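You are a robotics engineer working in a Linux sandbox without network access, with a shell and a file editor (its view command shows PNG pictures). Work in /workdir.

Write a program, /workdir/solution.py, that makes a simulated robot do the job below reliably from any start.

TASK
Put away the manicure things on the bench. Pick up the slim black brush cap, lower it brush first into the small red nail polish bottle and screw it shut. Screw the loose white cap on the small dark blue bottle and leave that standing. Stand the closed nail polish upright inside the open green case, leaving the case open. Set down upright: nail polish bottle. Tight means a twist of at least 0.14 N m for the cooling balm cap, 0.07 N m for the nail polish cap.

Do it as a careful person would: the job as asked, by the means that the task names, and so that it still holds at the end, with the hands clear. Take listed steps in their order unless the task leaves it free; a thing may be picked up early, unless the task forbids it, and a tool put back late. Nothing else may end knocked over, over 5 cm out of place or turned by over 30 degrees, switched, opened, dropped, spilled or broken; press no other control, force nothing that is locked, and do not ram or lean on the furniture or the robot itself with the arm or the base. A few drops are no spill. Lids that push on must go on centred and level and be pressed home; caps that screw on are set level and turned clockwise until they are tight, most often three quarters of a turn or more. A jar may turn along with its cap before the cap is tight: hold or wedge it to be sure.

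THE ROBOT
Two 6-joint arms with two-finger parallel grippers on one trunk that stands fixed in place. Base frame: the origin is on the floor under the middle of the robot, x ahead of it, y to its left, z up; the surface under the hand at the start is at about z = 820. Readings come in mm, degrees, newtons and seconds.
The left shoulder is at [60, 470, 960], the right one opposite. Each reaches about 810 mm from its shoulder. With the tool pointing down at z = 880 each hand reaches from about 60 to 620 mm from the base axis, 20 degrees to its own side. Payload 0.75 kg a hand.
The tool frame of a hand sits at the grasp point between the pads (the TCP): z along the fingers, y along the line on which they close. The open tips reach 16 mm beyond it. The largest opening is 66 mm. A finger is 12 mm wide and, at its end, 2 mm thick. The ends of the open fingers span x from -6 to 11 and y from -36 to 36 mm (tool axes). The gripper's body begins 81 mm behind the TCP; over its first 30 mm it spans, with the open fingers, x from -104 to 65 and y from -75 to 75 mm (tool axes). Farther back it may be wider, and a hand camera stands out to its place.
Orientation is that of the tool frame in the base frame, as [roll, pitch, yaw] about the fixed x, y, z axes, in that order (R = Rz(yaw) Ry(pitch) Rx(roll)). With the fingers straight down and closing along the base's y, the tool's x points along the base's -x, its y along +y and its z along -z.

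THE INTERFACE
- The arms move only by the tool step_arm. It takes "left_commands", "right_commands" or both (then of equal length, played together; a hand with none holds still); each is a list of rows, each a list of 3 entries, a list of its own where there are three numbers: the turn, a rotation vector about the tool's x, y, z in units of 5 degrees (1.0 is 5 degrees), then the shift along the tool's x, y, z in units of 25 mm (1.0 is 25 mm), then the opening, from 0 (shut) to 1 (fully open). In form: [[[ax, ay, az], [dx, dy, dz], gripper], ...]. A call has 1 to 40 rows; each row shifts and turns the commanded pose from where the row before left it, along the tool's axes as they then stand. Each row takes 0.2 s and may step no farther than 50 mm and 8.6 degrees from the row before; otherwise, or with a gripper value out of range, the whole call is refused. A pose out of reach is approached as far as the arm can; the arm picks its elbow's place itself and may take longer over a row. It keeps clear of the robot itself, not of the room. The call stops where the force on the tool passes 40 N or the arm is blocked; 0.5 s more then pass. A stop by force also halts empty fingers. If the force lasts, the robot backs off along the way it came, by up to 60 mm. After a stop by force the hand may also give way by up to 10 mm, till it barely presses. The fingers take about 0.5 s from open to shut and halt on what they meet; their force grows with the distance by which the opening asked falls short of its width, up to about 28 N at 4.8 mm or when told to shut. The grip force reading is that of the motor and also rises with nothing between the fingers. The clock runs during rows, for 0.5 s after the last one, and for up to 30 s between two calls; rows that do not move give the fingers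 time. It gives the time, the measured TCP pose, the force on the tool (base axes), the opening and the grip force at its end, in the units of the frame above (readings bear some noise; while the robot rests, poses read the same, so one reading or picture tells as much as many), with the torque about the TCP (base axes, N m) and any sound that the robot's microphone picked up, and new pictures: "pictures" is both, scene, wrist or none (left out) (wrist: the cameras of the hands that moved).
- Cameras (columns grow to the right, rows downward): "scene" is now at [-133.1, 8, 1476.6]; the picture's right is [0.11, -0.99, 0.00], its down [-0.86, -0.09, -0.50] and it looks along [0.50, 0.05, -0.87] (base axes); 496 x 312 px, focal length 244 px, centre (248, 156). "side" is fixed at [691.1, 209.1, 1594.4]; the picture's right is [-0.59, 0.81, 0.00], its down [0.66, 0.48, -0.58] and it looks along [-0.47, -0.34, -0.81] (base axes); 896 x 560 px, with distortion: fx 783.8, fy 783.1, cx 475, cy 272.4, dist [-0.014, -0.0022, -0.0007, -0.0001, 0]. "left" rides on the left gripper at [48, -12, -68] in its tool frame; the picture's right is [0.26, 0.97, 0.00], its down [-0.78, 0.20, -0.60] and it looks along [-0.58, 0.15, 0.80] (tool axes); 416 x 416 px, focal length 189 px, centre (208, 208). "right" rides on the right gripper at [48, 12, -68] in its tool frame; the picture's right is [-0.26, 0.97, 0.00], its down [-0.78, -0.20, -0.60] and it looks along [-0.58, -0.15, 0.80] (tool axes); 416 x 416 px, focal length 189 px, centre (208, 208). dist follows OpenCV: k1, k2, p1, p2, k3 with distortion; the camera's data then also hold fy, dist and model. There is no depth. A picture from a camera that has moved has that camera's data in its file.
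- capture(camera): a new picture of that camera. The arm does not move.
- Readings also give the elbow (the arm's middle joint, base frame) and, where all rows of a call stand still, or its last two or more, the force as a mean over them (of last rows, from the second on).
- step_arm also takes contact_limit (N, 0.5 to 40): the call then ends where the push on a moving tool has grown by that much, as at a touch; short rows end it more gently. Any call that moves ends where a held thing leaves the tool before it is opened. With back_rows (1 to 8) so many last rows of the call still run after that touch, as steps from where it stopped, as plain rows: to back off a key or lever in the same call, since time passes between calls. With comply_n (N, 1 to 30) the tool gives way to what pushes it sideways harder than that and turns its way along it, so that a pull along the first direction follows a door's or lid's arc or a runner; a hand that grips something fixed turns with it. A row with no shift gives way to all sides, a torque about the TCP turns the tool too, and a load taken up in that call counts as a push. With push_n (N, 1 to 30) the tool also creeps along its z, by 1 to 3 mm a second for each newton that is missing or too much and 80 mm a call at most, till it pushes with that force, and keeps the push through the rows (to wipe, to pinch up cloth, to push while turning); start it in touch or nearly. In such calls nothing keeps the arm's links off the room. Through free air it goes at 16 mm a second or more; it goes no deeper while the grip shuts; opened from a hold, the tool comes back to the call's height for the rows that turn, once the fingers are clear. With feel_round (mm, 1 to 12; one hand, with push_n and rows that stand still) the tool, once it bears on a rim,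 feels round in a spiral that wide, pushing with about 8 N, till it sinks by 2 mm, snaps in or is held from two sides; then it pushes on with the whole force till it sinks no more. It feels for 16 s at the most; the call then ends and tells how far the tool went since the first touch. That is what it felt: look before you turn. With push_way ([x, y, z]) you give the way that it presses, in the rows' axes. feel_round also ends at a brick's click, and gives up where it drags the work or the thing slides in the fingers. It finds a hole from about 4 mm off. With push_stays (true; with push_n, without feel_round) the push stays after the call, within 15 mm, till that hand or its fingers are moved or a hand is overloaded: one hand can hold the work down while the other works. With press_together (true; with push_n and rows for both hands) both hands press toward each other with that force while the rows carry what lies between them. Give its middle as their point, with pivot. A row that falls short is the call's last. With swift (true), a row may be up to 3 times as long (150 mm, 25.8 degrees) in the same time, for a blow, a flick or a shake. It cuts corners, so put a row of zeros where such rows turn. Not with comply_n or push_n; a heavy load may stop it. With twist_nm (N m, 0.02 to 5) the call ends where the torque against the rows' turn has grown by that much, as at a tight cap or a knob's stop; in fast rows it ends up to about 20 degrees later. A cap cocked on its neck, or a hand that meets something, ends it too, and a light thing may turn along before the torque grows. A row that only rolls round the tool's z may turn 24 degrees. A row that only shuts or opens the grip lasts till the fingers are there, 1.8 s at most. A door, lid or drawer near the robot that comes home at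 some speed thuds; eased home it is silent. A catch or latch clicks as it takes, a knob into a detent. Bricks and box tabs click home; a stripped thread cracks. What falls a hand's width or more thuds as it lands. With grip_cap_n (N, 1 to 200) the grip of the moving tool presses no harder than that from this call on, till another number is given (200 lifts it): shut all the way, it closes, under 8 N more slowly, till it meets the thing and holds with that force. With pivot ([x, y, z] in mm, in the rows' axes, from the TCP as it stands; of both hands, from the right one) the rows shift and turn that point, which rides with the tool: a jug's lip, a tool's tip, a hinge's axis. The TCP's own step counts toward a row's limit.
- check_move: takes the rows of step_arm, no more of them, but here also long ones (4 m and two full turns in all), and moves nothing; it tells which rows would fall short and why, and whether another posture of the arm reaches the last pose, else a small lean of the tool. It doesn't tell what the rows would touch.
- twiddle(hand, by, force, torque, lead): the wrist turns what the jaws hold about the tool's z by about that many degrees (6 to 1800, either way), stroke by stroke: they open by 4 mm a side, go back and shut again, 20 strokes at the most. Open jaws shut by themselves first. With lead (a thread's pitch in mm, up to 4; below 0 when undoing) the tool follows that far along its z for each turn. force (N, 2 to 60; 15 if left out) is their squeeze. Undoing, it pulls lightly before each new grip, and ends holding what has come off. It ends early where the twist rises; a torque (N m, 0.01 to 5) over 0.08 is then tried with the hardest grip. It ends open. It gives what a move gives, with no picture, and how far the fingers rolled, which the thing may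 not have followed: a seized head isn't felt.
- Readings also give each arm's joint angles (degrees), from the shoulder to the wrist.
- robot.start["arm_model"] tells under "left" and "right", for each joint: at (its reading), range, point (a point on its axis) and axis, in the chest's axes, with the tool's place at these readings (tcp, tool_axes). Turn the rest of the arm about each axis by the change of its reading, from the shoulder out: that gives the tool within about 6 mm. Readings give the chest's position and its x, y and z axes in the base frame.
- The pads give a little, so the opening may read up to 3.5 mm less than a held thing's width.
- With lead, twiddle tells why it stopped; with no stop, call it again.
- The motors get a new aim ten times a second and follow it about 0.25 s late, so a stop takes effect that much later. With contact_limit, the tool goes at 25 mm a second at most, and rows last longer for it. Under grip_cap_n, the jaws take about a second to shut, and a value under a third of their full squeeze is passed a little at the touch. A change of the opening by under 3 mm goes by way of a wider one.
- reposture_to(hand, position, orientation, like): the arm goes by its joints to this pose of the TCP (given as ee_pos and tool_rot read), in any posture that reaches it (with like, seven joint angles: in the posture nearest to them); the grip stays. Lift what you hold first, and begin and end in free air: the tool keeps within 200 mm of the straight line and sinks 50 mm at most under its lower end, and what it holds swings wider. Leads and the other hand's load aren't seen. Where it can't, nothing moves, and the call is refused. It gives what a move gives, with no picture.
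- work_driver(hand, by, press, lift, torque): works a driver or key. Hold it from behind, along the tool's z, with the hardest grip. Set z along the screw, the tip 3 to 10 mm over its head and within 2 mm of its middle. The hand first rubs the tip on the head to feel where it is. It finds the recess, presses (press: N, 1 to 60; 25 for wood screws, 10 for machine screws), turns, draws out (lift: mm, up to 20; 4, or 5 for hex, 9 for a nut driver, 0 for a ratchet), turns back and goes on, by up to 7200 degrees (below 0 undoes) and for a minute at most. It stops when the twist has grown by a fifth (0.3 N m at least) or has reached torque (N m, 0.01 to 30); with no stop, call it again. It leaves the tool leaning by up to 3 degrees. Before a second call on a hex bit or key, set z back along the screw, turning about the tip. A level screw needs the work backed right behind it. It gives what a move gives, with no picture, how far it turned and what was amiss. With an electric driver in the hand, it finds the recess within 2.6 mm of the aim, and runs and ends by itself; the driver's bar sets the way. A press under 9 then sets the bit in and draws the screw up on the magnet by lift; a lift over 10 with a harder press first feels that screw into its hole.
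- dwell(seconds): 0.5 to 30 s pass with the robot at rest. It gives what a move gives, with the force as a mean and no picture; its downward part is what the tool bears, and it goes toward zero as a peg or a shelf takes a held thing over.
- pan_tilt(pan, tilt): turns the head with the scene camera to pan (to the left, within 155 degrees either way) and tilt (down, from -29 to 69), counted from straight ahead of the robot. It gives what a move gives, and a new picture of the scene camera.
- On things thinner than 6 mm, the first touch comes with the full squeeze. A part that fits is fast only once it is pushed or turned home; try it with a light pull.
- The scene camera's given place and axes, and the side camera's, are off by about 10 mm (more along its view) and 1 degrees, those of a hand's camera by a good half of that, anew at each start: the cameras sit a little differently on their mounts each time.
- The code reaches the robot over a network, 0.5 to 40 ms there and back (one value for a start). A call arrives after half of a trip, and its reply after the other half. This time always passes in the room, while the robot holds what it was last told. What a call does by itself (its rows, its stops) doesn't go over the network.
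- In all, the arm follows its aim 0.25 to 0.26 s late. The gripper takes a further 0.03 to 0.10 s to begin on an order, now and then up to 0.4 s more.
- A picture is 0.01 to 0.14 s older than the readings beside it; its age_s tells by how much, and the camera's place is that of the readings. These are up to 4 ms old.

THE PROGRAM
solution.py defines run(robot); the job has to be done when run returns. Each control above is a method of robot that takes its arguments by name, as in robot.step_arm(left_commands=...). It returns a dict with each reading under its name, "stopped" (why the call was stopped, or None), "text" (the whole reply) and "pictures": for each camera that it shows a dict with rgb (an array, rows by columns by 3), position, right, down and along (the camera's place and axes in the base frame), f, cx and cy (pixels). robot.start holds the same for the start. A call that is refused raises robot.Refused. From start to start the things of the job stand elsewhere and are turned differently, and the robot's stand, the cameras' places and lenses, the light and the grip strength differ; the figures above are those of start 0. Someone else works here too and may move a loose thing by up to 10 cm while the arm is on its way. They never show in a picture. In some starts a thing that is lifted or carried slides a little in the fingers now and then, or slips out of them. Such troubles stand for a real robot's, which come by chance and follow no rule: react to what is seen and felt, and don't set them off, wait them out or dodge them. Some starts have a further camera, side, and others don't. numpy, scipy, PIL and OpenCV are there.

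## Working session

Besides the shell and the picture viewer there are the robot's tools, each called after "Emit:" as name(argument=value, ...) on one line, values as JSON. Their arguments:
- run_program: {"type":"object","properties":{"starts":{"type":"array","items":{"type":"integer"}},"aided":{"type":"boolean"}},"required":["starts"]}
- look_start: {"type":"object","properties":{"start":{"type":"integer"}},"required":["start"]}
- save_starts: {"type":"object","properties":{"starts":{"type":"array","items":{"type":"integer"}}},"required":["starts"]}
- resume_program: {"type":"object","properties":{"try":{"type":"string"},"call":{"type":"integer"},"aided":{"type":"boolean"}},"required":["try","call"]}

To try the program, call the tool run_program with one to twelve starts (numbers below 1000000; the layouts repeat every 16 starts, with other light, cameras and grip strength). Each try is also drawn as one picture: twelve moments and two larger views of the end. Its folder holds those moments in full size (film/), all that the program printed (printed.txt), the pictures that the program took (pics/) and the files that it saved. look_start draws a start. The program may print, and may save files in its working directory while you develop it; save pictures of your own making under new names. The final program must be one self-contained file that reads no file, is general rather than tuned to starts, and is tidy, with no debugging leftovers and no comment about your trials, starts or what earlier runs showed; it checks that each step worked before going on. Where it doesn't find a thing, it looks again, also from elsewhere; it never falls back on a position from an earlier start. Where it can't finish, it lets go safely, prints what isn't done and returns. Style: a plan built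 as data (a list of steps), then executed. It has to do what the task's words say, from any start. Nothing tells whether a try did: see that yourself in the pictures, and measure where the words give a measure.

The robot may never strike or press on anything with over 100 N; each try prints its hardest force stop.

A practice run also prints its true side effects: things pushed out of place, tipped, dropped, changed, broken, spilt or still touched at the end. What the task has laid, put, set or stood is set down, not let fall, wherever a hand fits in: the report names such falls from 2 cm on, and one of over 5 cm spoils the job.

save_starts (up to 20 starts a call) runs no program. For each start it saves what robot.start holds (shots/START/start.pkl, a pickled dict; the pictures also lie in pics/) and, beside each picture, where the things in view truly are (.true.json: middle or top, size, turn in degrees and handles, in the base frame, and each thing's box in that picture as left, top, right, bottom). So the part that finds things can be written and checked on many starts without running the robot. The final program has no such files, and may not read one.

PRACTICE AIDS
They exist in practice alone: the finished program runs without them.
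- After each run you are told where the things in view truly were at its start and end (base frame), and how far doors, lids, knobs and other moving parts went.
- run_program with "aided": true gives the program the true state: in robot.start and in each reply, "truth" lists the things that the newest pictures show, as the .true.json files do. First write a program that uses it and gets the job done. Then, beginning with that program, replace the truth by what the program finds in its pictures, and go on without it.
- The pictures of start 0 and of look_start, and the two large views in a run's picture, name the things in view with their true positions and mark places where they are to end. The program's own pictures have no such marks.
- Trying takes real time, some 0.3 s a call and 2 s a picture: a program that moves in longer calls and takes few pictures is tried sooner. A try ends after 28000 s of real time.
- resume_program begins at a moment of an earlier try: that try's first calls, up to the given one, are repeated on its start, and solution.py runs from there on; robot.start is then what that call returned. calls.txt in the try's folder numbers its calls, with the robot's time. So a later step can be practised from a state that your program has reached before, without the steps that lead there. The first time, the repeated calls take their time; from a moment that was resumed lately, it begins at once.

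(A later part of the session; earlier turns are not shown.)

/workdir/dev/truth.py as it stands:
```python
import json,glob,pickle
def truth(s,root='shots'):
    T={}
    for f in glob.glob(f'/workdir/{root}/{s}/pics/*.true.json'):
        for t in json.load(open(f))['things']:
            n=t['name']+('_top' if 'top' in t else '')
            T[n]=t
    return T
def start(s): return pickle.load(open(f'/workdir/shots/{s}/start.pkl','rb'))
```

View /workdir/v/side.png

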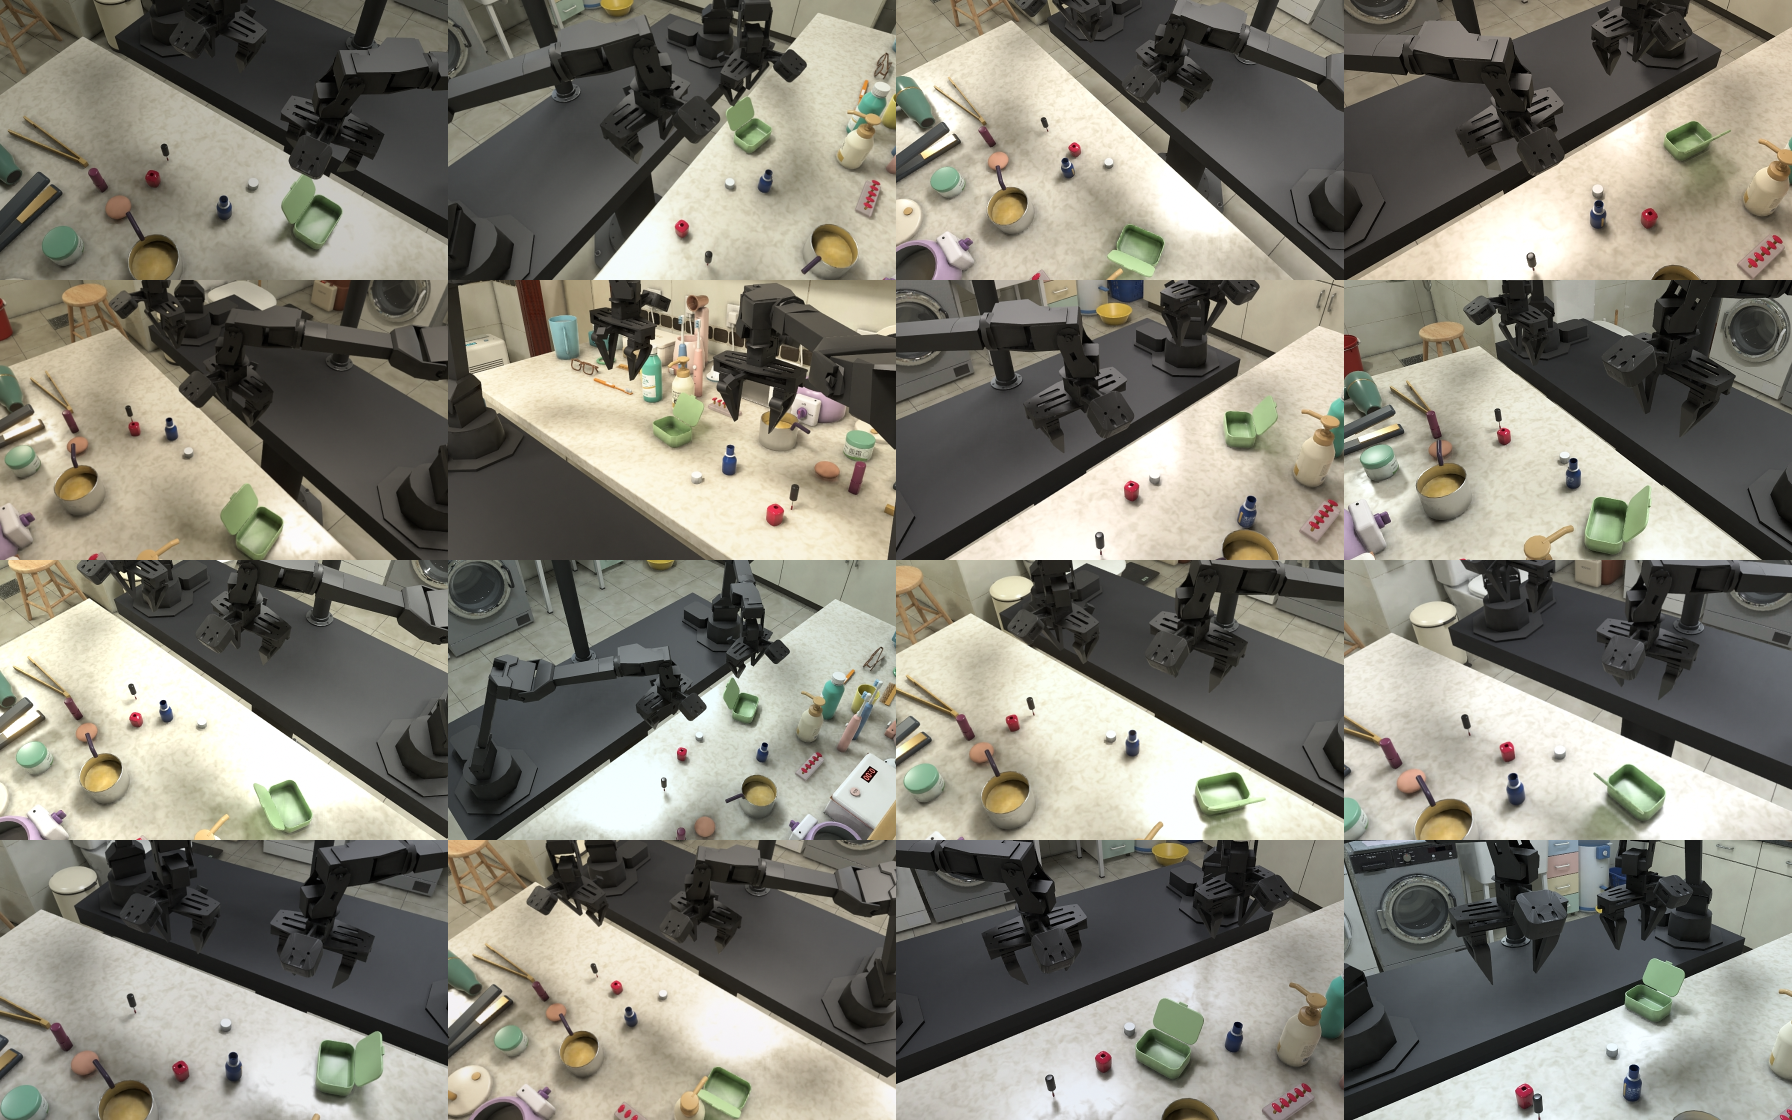

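View /workdir/v/scene.png

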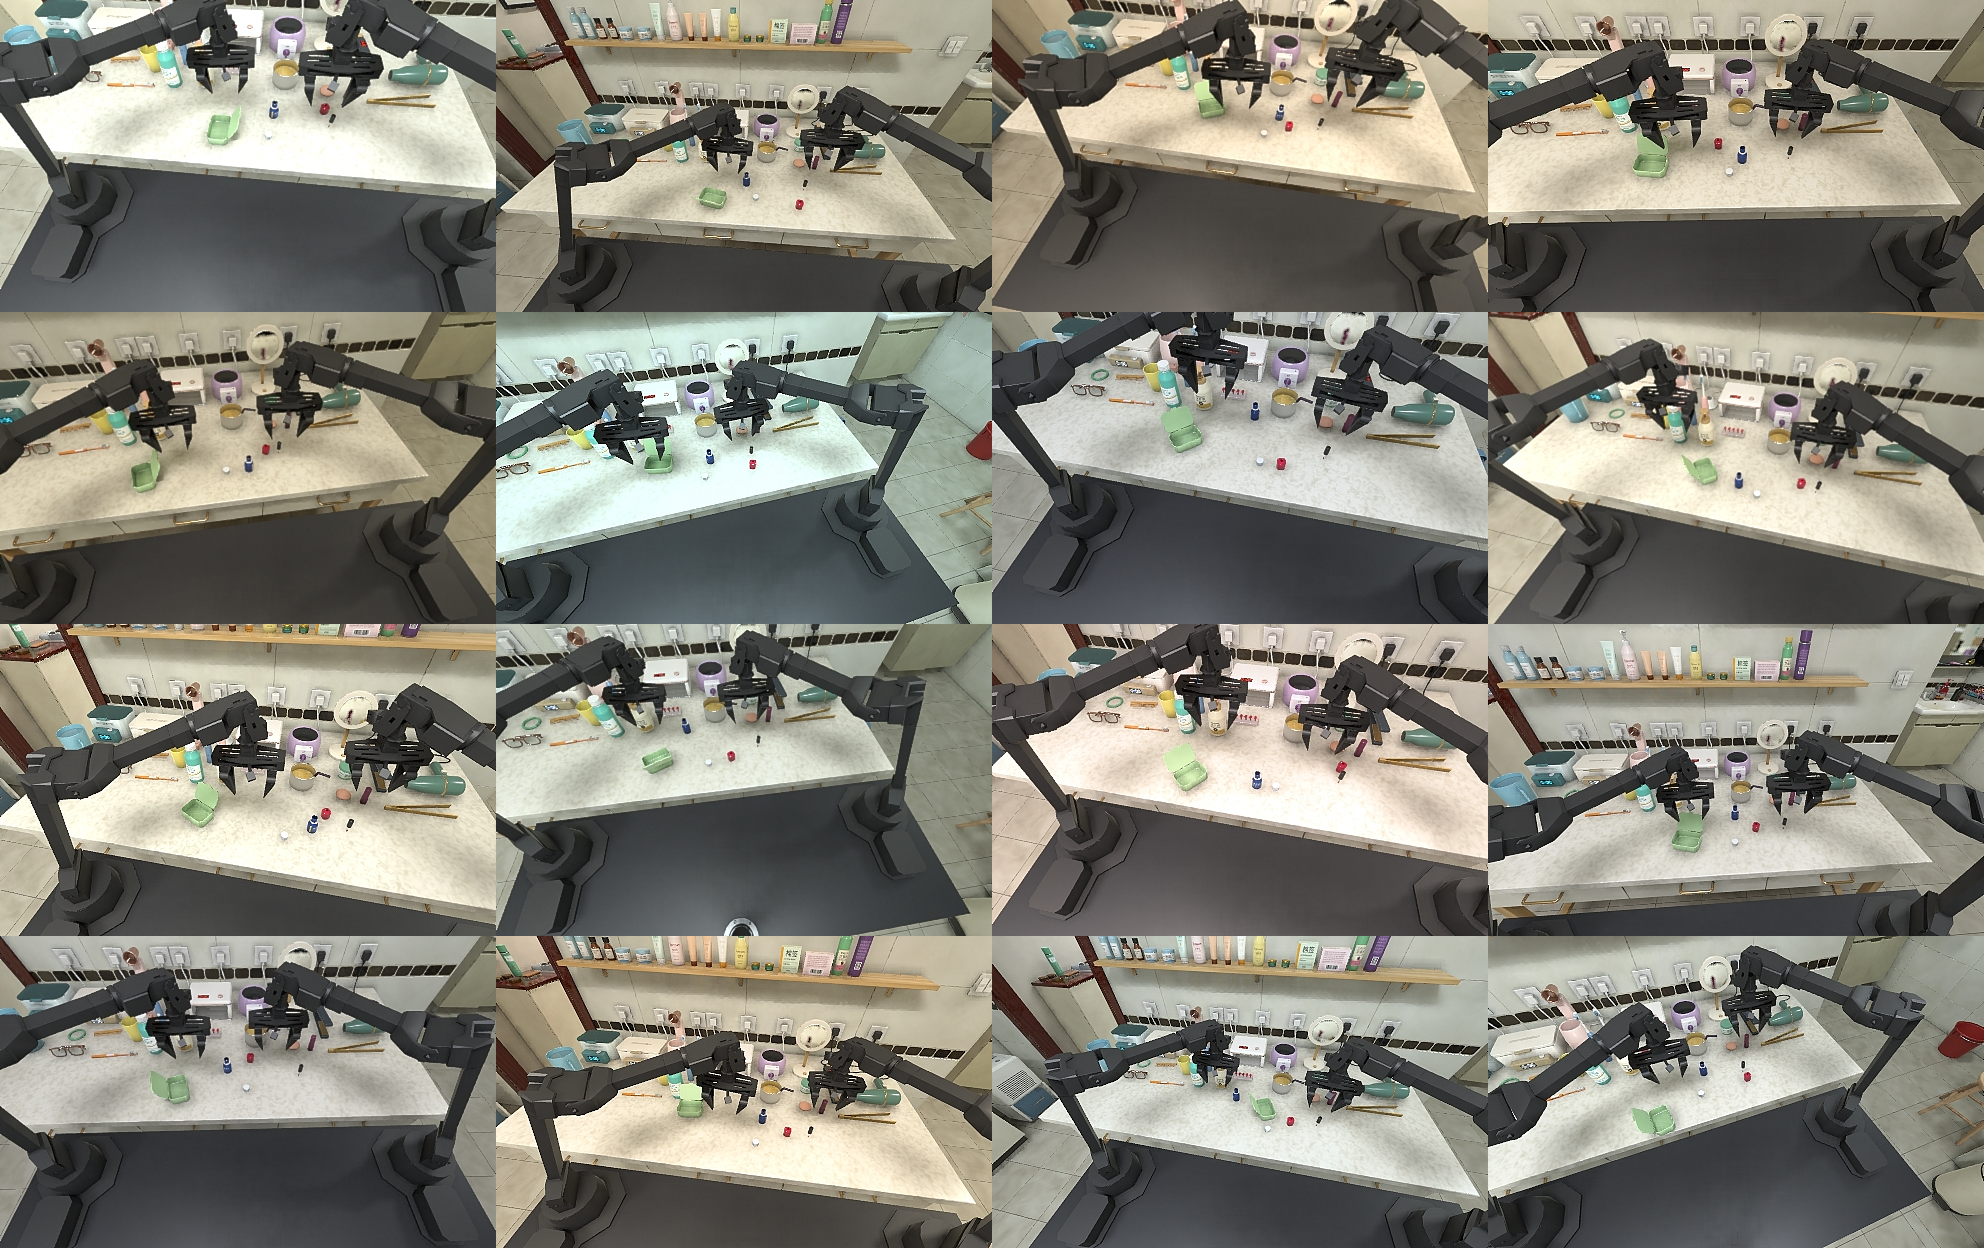

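View /workdir/v/right.png

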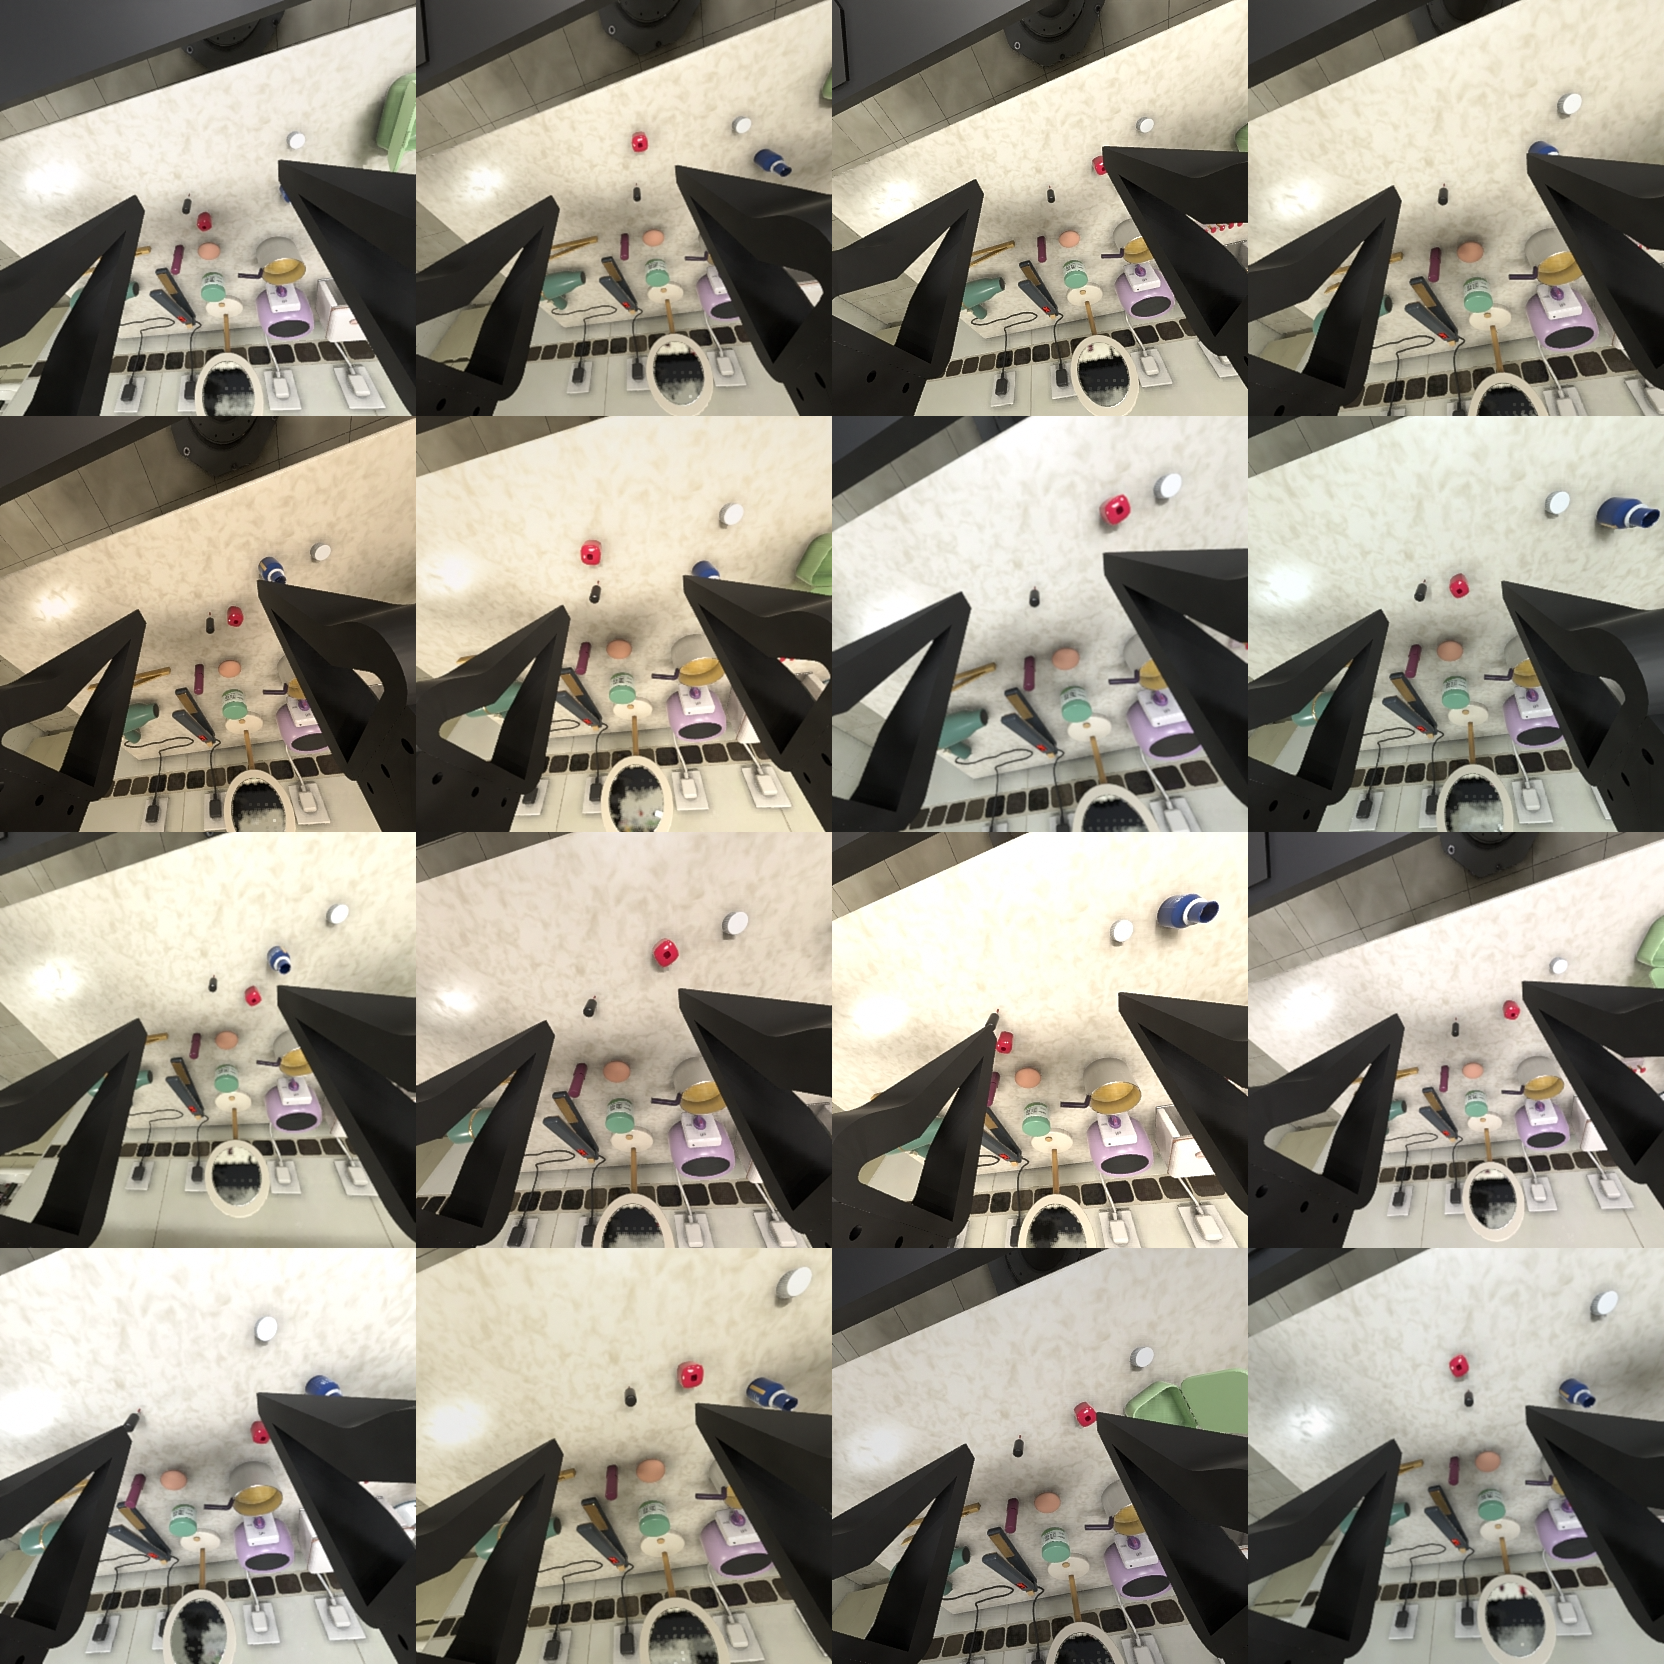

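```bash
cd /workdir; python3 -c "
import sys; sys.path.insert(0,'dev')
from truth import *
import cv2, numpy as np, json
from scipy.spatial.transform import Rotation as Ro
rows=[]
for n in ['nail polish cap','nail polish bottle','cooling balm bottle','cooling balm cap']:
    r=[]
    for s in [0,3,5,6,7,13,15]:
        T={t['name']:t for t in json.load(open(f'shots/{s}/pics/000_side.true.json'))['things']}
        im=start(s)['pictures']['side']['rgb']
        b=T[n].get('box') if n in T else None
        if b is None: r.append(np.zeros((256,256,3),np.uint8)); continue
        c=((b[0]+b[2])/2,(b[1]+b[3])/2)
        r.append(cv2.resize(cv2.getRectSubPix(im,(64,64),c),(256,256),interpolation=cv2.INTER_CUBIC))
    rows.append(np.hstack(r))
cv2.imwrite('v/a.png',np.vstack(rows)[...,::-1])
for s in range(16):
    d=start(s)
    for h in ['left','right']:
        R=Ro.from_euler('xyz',d[h+'_tool_rot'],degrees=True).as_matrix(); p=np.array(d[h+'_ee_pos'])
        c=d['pictures'][h]
        print(s,h,(R.T@(c['position']-p)).round(1),(R.T@c['along']).round(3),(R.T@c['right']).round(3),c['f'],c['cx'],c['cy'],c.get('dist'))
"

```

```text
0 left [ 49.  -12.5 -67.9] [-0.577  0.155  0.802] [ 0.256  0.967 -0.002] 188.9 208.0 208.0 None
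0 right [ 47.5  11.8 -68.8] [-0.577 -0.15   0.803] [-0.255  0.967 -0.002] 188.9 208.0 208.0 None
1 left [ 46.4 -13.  -68.1] [-0.576  0.152  0.804] [0.256 0.967 0.   ] 188.9 208.0 208.0 None
1 right [ 47.4  13.  -68.7] [-0.575 -0.152  0.804] [-0.256  0.967  0.   ] 188.9 208.0 208.0 None
2 left [ 48.1 -12.6 -67.7] [-0.576  0.152  0.803] [0.255 0.967 0.   ] 188.9 208.0 208.0 None
2 right [ 47.3  12.2 -68.6] [-0.576 -0.154  0.803] [-0.257  0.966  0.001] 188.9 208.0 208.0 None
3 left [ 46.5 -12.2 -67.8] [-0.577  0.152  0.802] [0.257 0.966 0.001] 188.9 208.0 208.0 None
3 right [ 48.   13.1 -68.7] [-0.577 -0.153  0.802] [-0.256  0.967  0.001] 188.9 208.0 208.0 None
4 left [ 46.4 -12.3 -67.9] [-0.576  0.154  0.803] [ 0.258  0.966 -0.   ] 188.9 208.0 208.0 None
4 right [ 48.   13.  -68.6] [-0.576 -0.15   0.803] [-0.254  0.967 -0.001] 188.9 208.0 208.0 None
5 left [ 48.3 -11.7 -68.1] [-0.577  0.153  0.802] [ 0.256  0.967 -0.   ] 188.9 208.0 208.0 None
5 right [ 47.9  12.3 -69. ] [-0.577 -0.153  0.802] [-0.257  0.966  0.   ] 188.9 208.0 208.0 None
6 left [ 47.2 -11.6 -67.9] [-0.576  0.153  0.803] [ 0.256  0.967 -0.   ] 188.9 208.0 208.0 None
6 right [ 48.4  12.6 -68.8] [-0.575 -0.153  0.804] [-0.257  0.966  0.   ] 188.9 208.0 208.0 None
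7 left [ 48.5 -13.  -68. ] [-0.576  0.151  0.803] [0.256 0.967 0.001] 188.9 208.0 208.0 None
7 right [ 47.4  12.3 -68.9] [-0.577 -0.153  0.802] [-0.256  0.967  0.001] 188.9 208.0 208.0 None
8 left [ 46.6 -12.9 -68.1] [-0.577  0.154  0.802] [ 0.255  0.967 -0.002] 188.9 208.0 208.0 None
8 right [ 47.7  13.1 -69.1] [-0.577 -0.151  0.803] [-0.257  0.967 -0.002] 188.9 208.0 208.0 None
9 left [ 48.3 -13.2 -67.7] [-0.576  0.153  0.803] [ 0.255  0.967 -0.002] 188.9 208.0 208.0 None
9 right [ 47.3  12.4 -68.5] [-0.575 -0.152  0.804] [-0.256  0.967 -0.   ] 188.9 208.0 208.0 None
10 left [ 46.7 -11.8 -67.9] [-0.577  0.152  0.803] [0.254 0.967 0.   ] 188.9 208.0 208.0 None
10 right [ 47.9  13.1 -68.6] [-0.577 -0.155  0.802] [-0.257  0.966  0.001] 188.9 208.0 208.0 None
11 left [ 46.5 -12.6 -67.7] [-0.576  0.154  0.803] [ 0.257  0.966 -0.001] 188.9 208.0 208.0 None
11 right [ 47.7  13.2 -69. ] [-0.576 -0.152  0.803] [-0.255  0.967 -0.   ] 188.9 208.0 208.0 None
12 left [ 49.4 -12.5 -65.9] [-0.576  0.154  0.803] [ 0.258  0.966 -0.   ] 188.9 208.0 208.0 None
12 right [ 47.8  12.4 -68.4] [-0.577 -0.151  0.802] [-0.255  0.967 -0.001] 188.9 208.0 208.0 None
13 left [ 46.5 -12.9 -68.1] [-0.576  0.152  0.803] [ 0.256  0.967 -0.   ] 188.9 208.0 208.0 None
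13 right [ 47.7  13.2 -69. ] [-0.576 -0.155  0.803] [-0.258  0.966  0.002] 188.9 208.0 208.0 None
14 left [ 46.6 -12.1 -67.8] [-0.578  0.152  0.802] [0.255 0.967 0.001] 188.9 208.0 208.0 None
14 right [ 47.9  13.1 -69. ] [-0.576 -0.154  0.803] [-0.257  0.966  0.001] 188.9 208.0 208.0 None
15 left [ 47.5 -13.6 -68.1] [-0.576  0.153  0.803] [ 0.256  0.967 -0.   ] 188.9 208.0 208.0 None
15 right [ 47.   12.5 -68.8] [-0.577 -0.152  0.803] [-0.257  0.966 -0.001] 188.9 208.0 208.0 None
```

View /workdir/v/a.png

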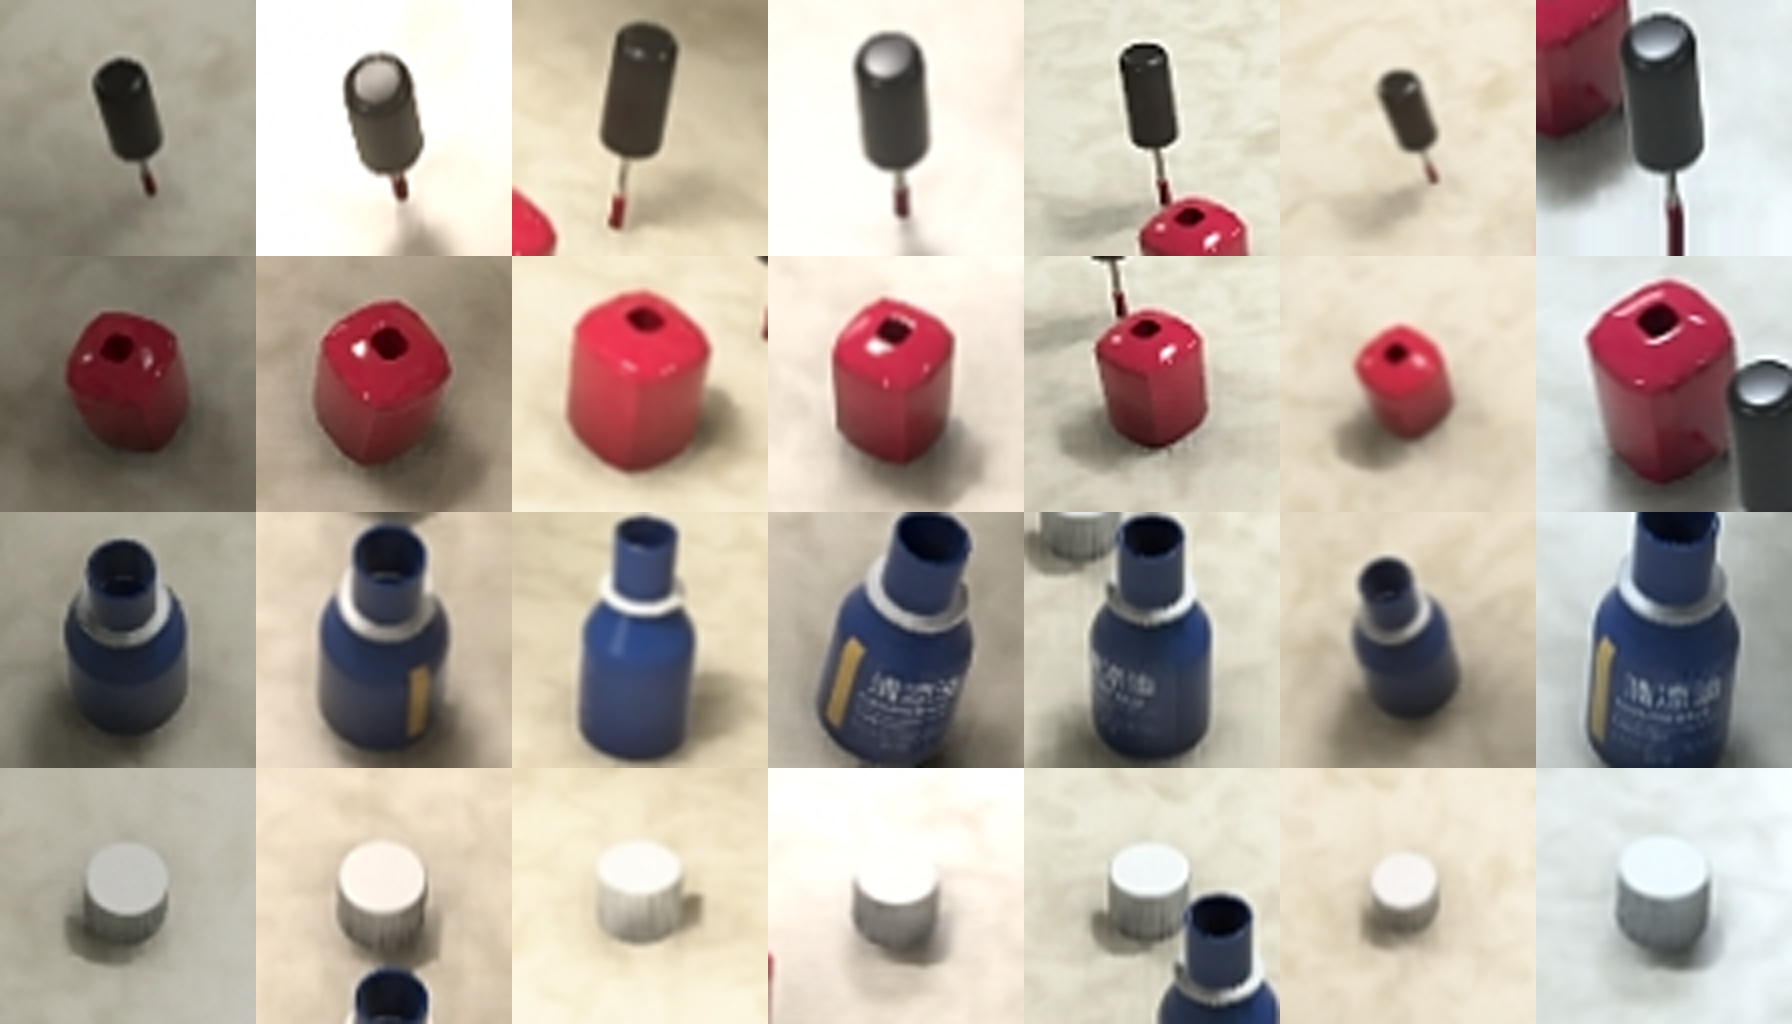

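```bash
cd /workdir; python3 -c "
import sys; sys.path.insert(0,'dev')
from truth import *
import cv2, numpy as np, json
g=lambda im:(255*(im/255.)**0.55).astype(np.uint8)
a=start(5)['pictures']['side']['rgb'][0:320,250:730]
b=start(15)['pictures']['side']['rgb'][0:320,180:660]
c=start(11)['pictures']['side']['rgb'][0:320,220:700]
d=start(1)['pictures']['side']['rgb'][30:350,270:750]
M=np.vstack([np.hstack([a,b]),np.hstack([c,d])])
cv2.imwrite('v/a.png',cv2.resize(g(M),None,fx=1.8,fy=1.8,interpolation=cv2.INTER_CUBIC)[...,::-1])
"

```

```text
(no output)
```

View /workdir/v/a.png

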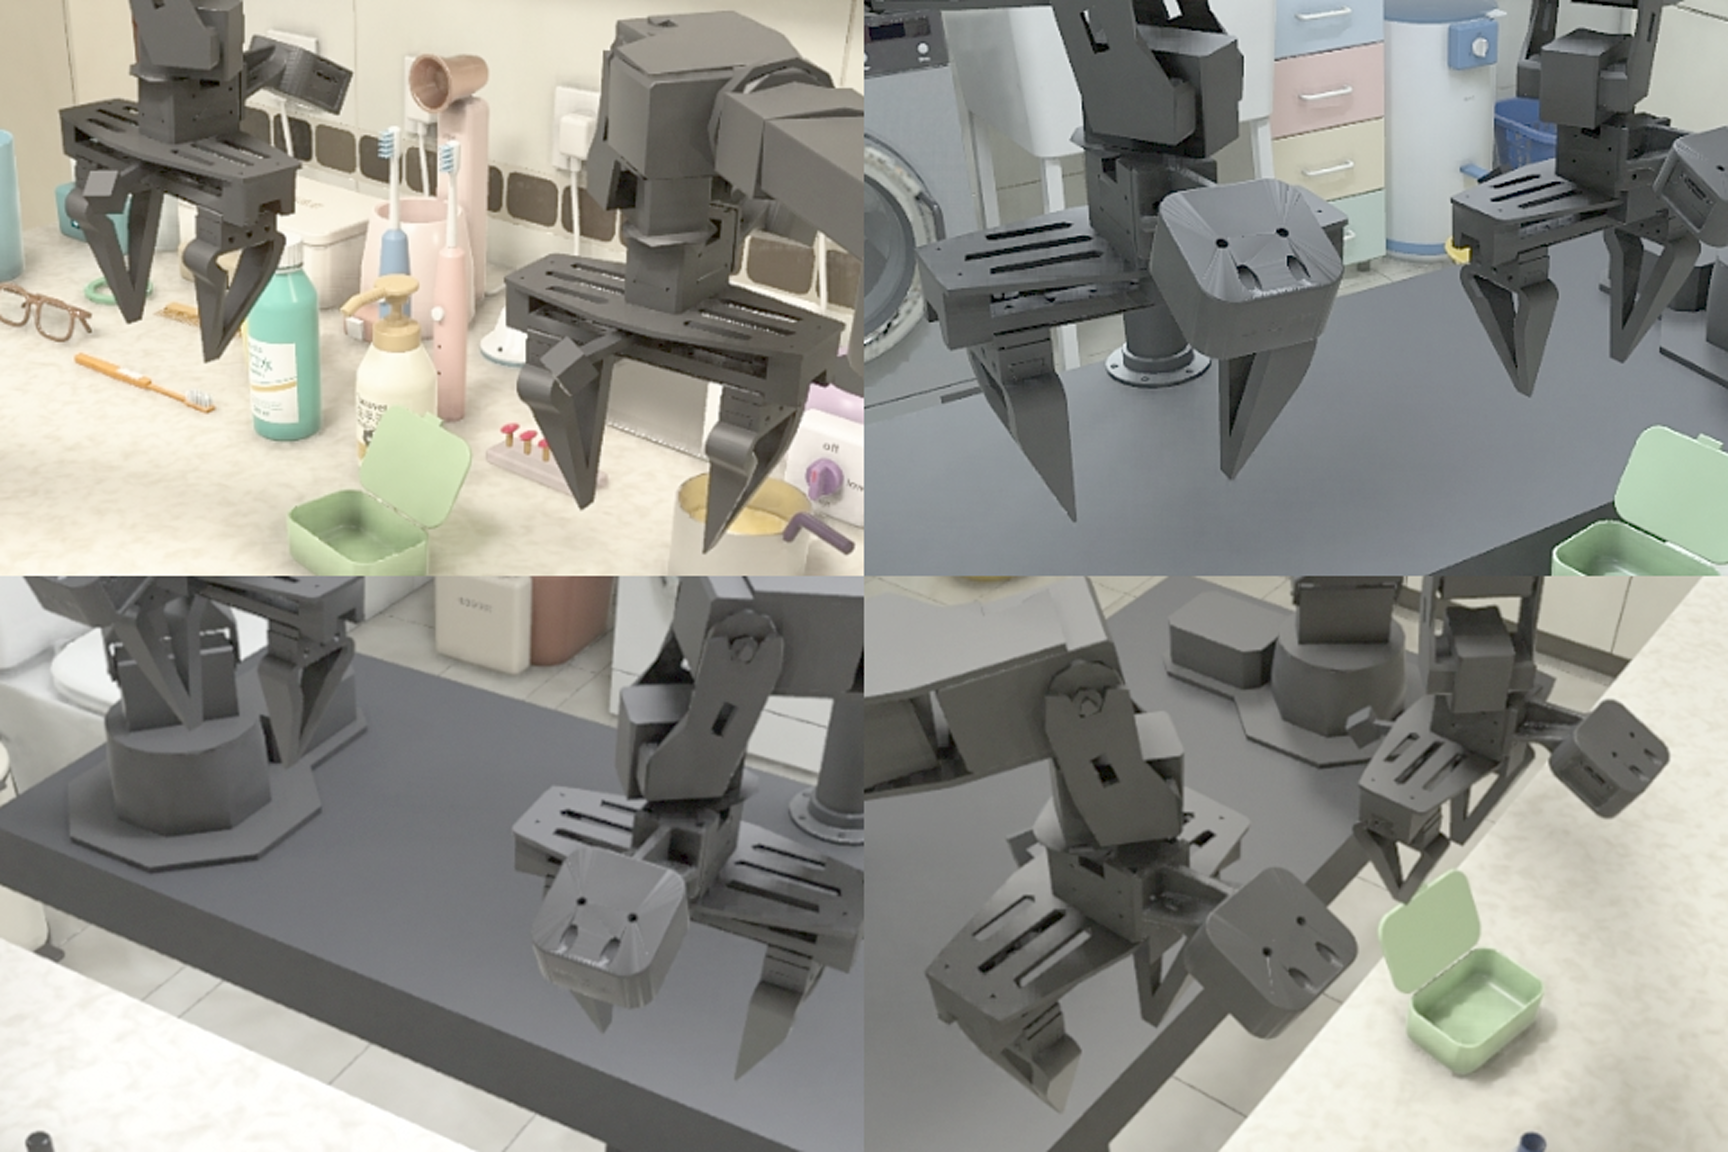

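```bash
cd /workdir; cat > dev/base.py <<'E'
import pickle, time
import numpy as np, cv2
from scipy.spatial.transform import Rotation as Ro
np.set_printoptions(precision=2,suppress=True,linewidth=160)
DOWN=np.diag([-1.,1,-1])
def Rz(a): return Ro.from_euler('z',a,degrees=True).as_matrix()
def rv(v): return Ro.from_rotvec(v,degrees=True).as_matrix()
def lg(R): return Ro.from_matrix(R).as_rotvec(degrees=True)
def pose(r,h): return np.array(r[h+'_ee_pos'],float),Ro.from_euler('xyz',r[h+'_tool_rot'],degrees=True).as_matrix()
class Bot:
    def __init__(s,robot):
        s.robot=robot; s.r=robot.start; s.log=[]
        s.cmd={h:pose(s.r,h) for h in('left','right')}
        s.g={h:min(1,s.r[h+'_width']/66.) for h in s.cmd}
    def rec(s,tag,r):
        s.r=r if 'left_ee_pos' in r else s.r
        s.log.append(dict(tag=tag,r=r,cmd=dict(s.cmd),g=dict(s.g)))
        return r
    def rows(s,h,p,R,g,step=25,astep=6):
        p0,R0=s.cmd[h]; w=lg(R0.T@R)
        n=int(max(1,np.ceil(np.linalg.norm(p-p0)/step),np.ceil(np.linalg.norm(w)/astep)))
        out=[]
        for i in range(n):
            Ri=R0@rv(w*i/n)
            out.append([list(w/n/5),list(Ri.T@(p-p0)/n/25),float(g)])
        return out
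    def go(s,h,p=None,R=None,g=None,tag='',step=25,astep=6,hold=0,**kw):
        p=s.cmd[h][0] if p is None else np.array(p,float); R=s.cmd[h][1] if R is None else R
        g=s.g[h] if g is None else g
        rows=s.rows(h,p,R,g,step,astep)+[[[0,0,0],[0,0,0],float(g)]]*hold
        s.cmd[h]=(p,R); s.g[h]=g
        while rows:
            k=dict(kw)
            if len(rows)>40: k.pop('pictures',None)
            r=s.robot.step_arm(**{h+'_commands':rows[:40]},**k); rows=rows[40:]
            if r['stopped']: print('STOPPED',r['stopped']); break
        return s.rec(tag,r)
    def show(s,h,tag=''):
        p,R=pose(s.r,h); pc,Rc=s.cmd[h]
        print(tag,'t',s.r['clock'],'p',p,'err',p-pc,'rot',lg(R@Rc.T),'F',s.r[h+'_force'],'M',s.r[h+'_moment'],'w',s.r[h+'_width'],s.r[h+'_grasp_force'],'q',s.r[h+'_joint angles'])
    def save(s,n='log.pkl'): pickle.dump(s.log,open(n,'wb'))
def thing(r,n):
    for t in r['truth']:
        if t['name']==n and 'centre' in t: return t
E
cat > dev/e1.py <<'E'
def run(robot):
    import os,sys
    print(os.getcwd(),os.path.exists('/workdir/dev/base.py'),[m for m in dir(robot) if not m.startswith('_')])
    b=Bot(robot); b.rec('start',robot.start)
    print(type(robot.start['truth']),str(robot.start['truth'])[:300])
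    h='right'
    for i in range(2):
        b.go(h,tag='zero'); b.show(h,'zero')
    print(b.r['text']); print(list(b.r))
    b.go('left',[300,330,1050],DOWN)
    for p in ([400,-200,1000],[400,-200,950],[400,-100,950],[340,0,950],[430,-12,950]):
        b.go(h,p,DOWN,tag='mv',pictures='wrist'); b.show(h,'mv')
        b.rec('dwell',robot.dwell(seconds=2)); b.show(h,'dw')
    print(b.r['text'])
    b.go(h,[400,-200,950],DOWN,tag='mv',pictures='wrist')
    for ax in range(3):
        for d in [1,1,1,1,1,1,-1,-1,-1,-1,-1,-1,-1,-1]:
            p=b.cmd[h][0].copy(); p[ax]+=d*1.5
            b.go(h,p,tag='small',pictures='wrist'); b.show(h,'small%d'%ax)
    for a in [30,60,90,60,30,0,-30,-60,-90,-60,-30,0]:
        b.go(h,R=DOWN@Rz(a),tag='roll',pictures='wrist'); b.show(h,'roll%d'%a)
    for g in [.75,.5,.25,0,1]:
        b.go(h,g=g,tag='grip',pictures='wrist'); b.show(h,'g')
    print(robot.check_move(right_commands=[[[0,0,0],[0,0,3],1]]))
    b.save()
E
cat dev/base.py dev/e1.py > solution.py
```

```text
(no output)
```

Emit:
run_program(starts=[0], aided=true)

```text
start 0: the program ran to its end; ended at 79 s after 74 calls; force stops 0; side effects: none; picture: runs/002_start0/film.png
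truly, at the start (base frame, mm): nail polish bottle middle [462.0, -185.0, 837.0], turned -163.0 degrees; cooling balm bottle middle [430.0, -12.0, 854.0], turned -52.0 degrees; travel soap case top [339.0, 160.0, 823.0], turned 179.0 degrees; travel soap case lid middle [338.0, 108.0, 887.0], turned to 120.0 degrees (shut 0.0, open 140.0); travel soap case middle [339.0, 160.0, 838.0], turned 179.0 degrees; cooling balm cap middle [340.0, 0.0, 829.0], turned -90.0 degrees; hand soap pump middle [554.0, 250.0, 975.0], slid to -0.0 (shut 0.0, open 12.0); nail polish cap middle [400.0, -200.0, 850.0], turned -90.0 degrees; hand soap bottle middle [565.0, 250.0, 886.0], turned -90.0 degrees; mouthwash cap middle [555.0, 370.0, 982.0], turned -90.0 degrees; mouthwash bottle middle [555.0, 370.0, 904.0], turned -90.0 degrees; lipstick cap middle [540.0, -270.0, 871.0], turned -90.0 degrees; wax pot middle [590.0, -72.0, 864.0], turned -110.0 degrees; nail tip stand middle [640.0, 155.0, 833.0], turned -90.0 degrees; makeup sponge middle [555.0, -200.0, 834.0]; lipstick middle [540.0, -270.0, 853.0], turned -90.0 degrees
truly, at the end (base frame, mm): nail polish bottle middle [462.0, -185.0, 837.0], turned -163.0 degrees; cooling balm bottle middle [430.0, -12.0, 854.0], turned -52.0 degrees; travel soap case top [339.0, 160.0, 823.0], turned 179.0 degrees; nail polish cap middle [400.0, -200.0, 850.0], turned -90.0 degrees; lipstick cap middle [540.0, -270.0, 871.0], turned -90.0 degrees; lipstick middle [540.0, -270.0, 853.0], turned -90.0 degrees; makeup sponge middle [555.0, -200.0, 834.0]; cooling balm cap middle [340.0, 0.0, 829.0], turned -90.0 degrees; mouthwash cap middle [555.0, 370.0, 982.0], turned -90.0 degrees; hand soap pump middle [554.0, 250.0, 975.0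], slid to -0.0 (shut 0.0, open 12.0); travel soap case lid middle [338.0, 108.0, 887.0], turned to 120.0 degrees (shut 0.0, open 140.0); travel soap case middle [339.0, 160.0, 838.0], turned 179.0 degrees; wax pot middle [590.0, -72.0, 864.0], turned -110.0 degrees; mouthwash bottle middle [555.0, 370.0, 904.0], turned -90.0 degrees; towel tongs middle [522.0, -455.0, 828.0], turned -90.0 degrees; face cream lid middle [680.0, -220.0, 866.0], turned -90.0 degrees
truly, parts that move: travel soap case lid turns from 0 (shut) to 140 (open) degrees: 120 at the start, 120 to 120 on the way, 120 at the end; hand soap pump slides from 0 (shut) to 12 (open) mm: -0 at the start, -0 to -0 on the way, -0 at the end; middle bench drawer slides from 0 (shut) to 400 (open) mm: 0 at the start, 0 to 0 on the way, 0 at the end
 'every row is in reach', 'every row is in reach': '', 'truth': [{'name': 'nail polish bottle', 'centre': [462.0, -185.0, 837.0], 'size': [29.0, 27.0, 35.0], 'yaw': -163.0, 'tilt': 0, 'foot_top_z': [820.0, 855.0]}, {'name': 'cooling balm bottle', 'centre': [430.0, -12.0, 854.0], 'size': [32.0, 32.0, 68.0], 'yaw': -52.0, 'tilt': 0, 'foot_top_z': [820.0, 888.0]}, {'name': 'travel soap case', 'top': [339.0, 160.0, 823.0], 'size': [90.0, 58.0], 'yaw': 179.0}, {'name': 'nail polish cap', 'centre': [400.0, -200.0, 850.0], 'size': [15.0, 15.0, 60.0], 'yaw': -90.0, 'tilt': 0, 'foot_top_z': [820.0, 880.0]}, {'name': 'lipstick cap', 'centre': [540.0, -270.0, 871.0], 'size': [21.0, 20.0, 42.0], 'yaw': -90.0, 'tilt': 0, 'foot_top_z': [850.0, 892.0]}, {'name': 'lipstick', 'centre': [540.0, -270.0, 853.0], 'size': [21.0, 21.0, 66.0], 'yaw': -90.0, 'tilt': 0, 'foot_top_z': [820.0, 886.0]}, {'name': 'makeup sponge', 'centre': [555.0, -200.0, 834.0], 'corners': [[581.0, -200.0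, 834.0], [555.0, -173.0, 834.0], [529.0, -200.0, 834.0], [555.0, -227.0, 834.0]], 'top_z': 848.0}, {'name': 'cooling balm cap', 'centre': [340.0, 0.0, 829.0], 'size': [23.0, 23.0, 18.0], 'yaw': -90.0, 'tilt': 0, 'foot_top_z': [820.0, 838.0]}, {'name': 'mouthwash cap', 'centre': [555.0, 370.0, 982.0], 'size': [38.0, 38.0, 18.0], 'yaw': -90.0, 'tilt': 0, 'foot_top_z': [973.0, 991.0]}, {'name': 'hand soap pump', 'centre': [554.0, 250.0, 975.0], 'handles': [[565.0, 250.0, 982.0]], 'moves': 'slides', 'axis': [0.0, 0.0, -1.0], 'now': -0.0, 'shut_open': [0.0, 12.0]}, {'name': 'travel soap case lid', 'centre': [338.0, 108.0, 887.0], 'handles': [[338.0, 90.0, 919.0]], 'moves': 'turns', 'axis': [1.0, -0.01, 0.0], 'pivot': [339.0, 126.0, 858.0], 'now': 120.0, 'shut_open': [0.0, 140.0]}, {'name': 'travel soap case', 'centre': [339.0, 160.0, 838.0], 'size': [100.0, 68.0, 36.0], 'yaw': 179.0, 'tilt': 0, 'foot_top_z': [820.0, 856.0]}, {'name': 'wax pot', 'centre': [590.0, -72.0, 864.0], 'size': [152.0, 94.0, 89.0], 'yaw': -110.0, 'tilt': 0, 'foot_top_z': [820.0, 909.0]}, {'name': 'mouthwash bottle', 'centre': [555.0, 370.0, 904.0], 'size': [60.0, 60.0, 168.0], 'yaw': -90.0, 'tilt': 0, 'foot_top_z': [820.0, 988.0]}, {'name': 'towel tongs', 'centre': [522.0, -455.0, 828.0], 'size': [230.0, 11.0, 16.0], 'yaw': -90.0, 'tilt': 0, 'foot_top_z': [820.0, 836.0]}, {'name': 'face cream lid', 'centre': [680.0, -220.0, 866.0], 'size': [65.0, 62.0, 14.0], 'yaw': -90.0, 'tilt': 0, 'foot_top_z': [859.0, 872.0]}], 'pictures': {}}
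```

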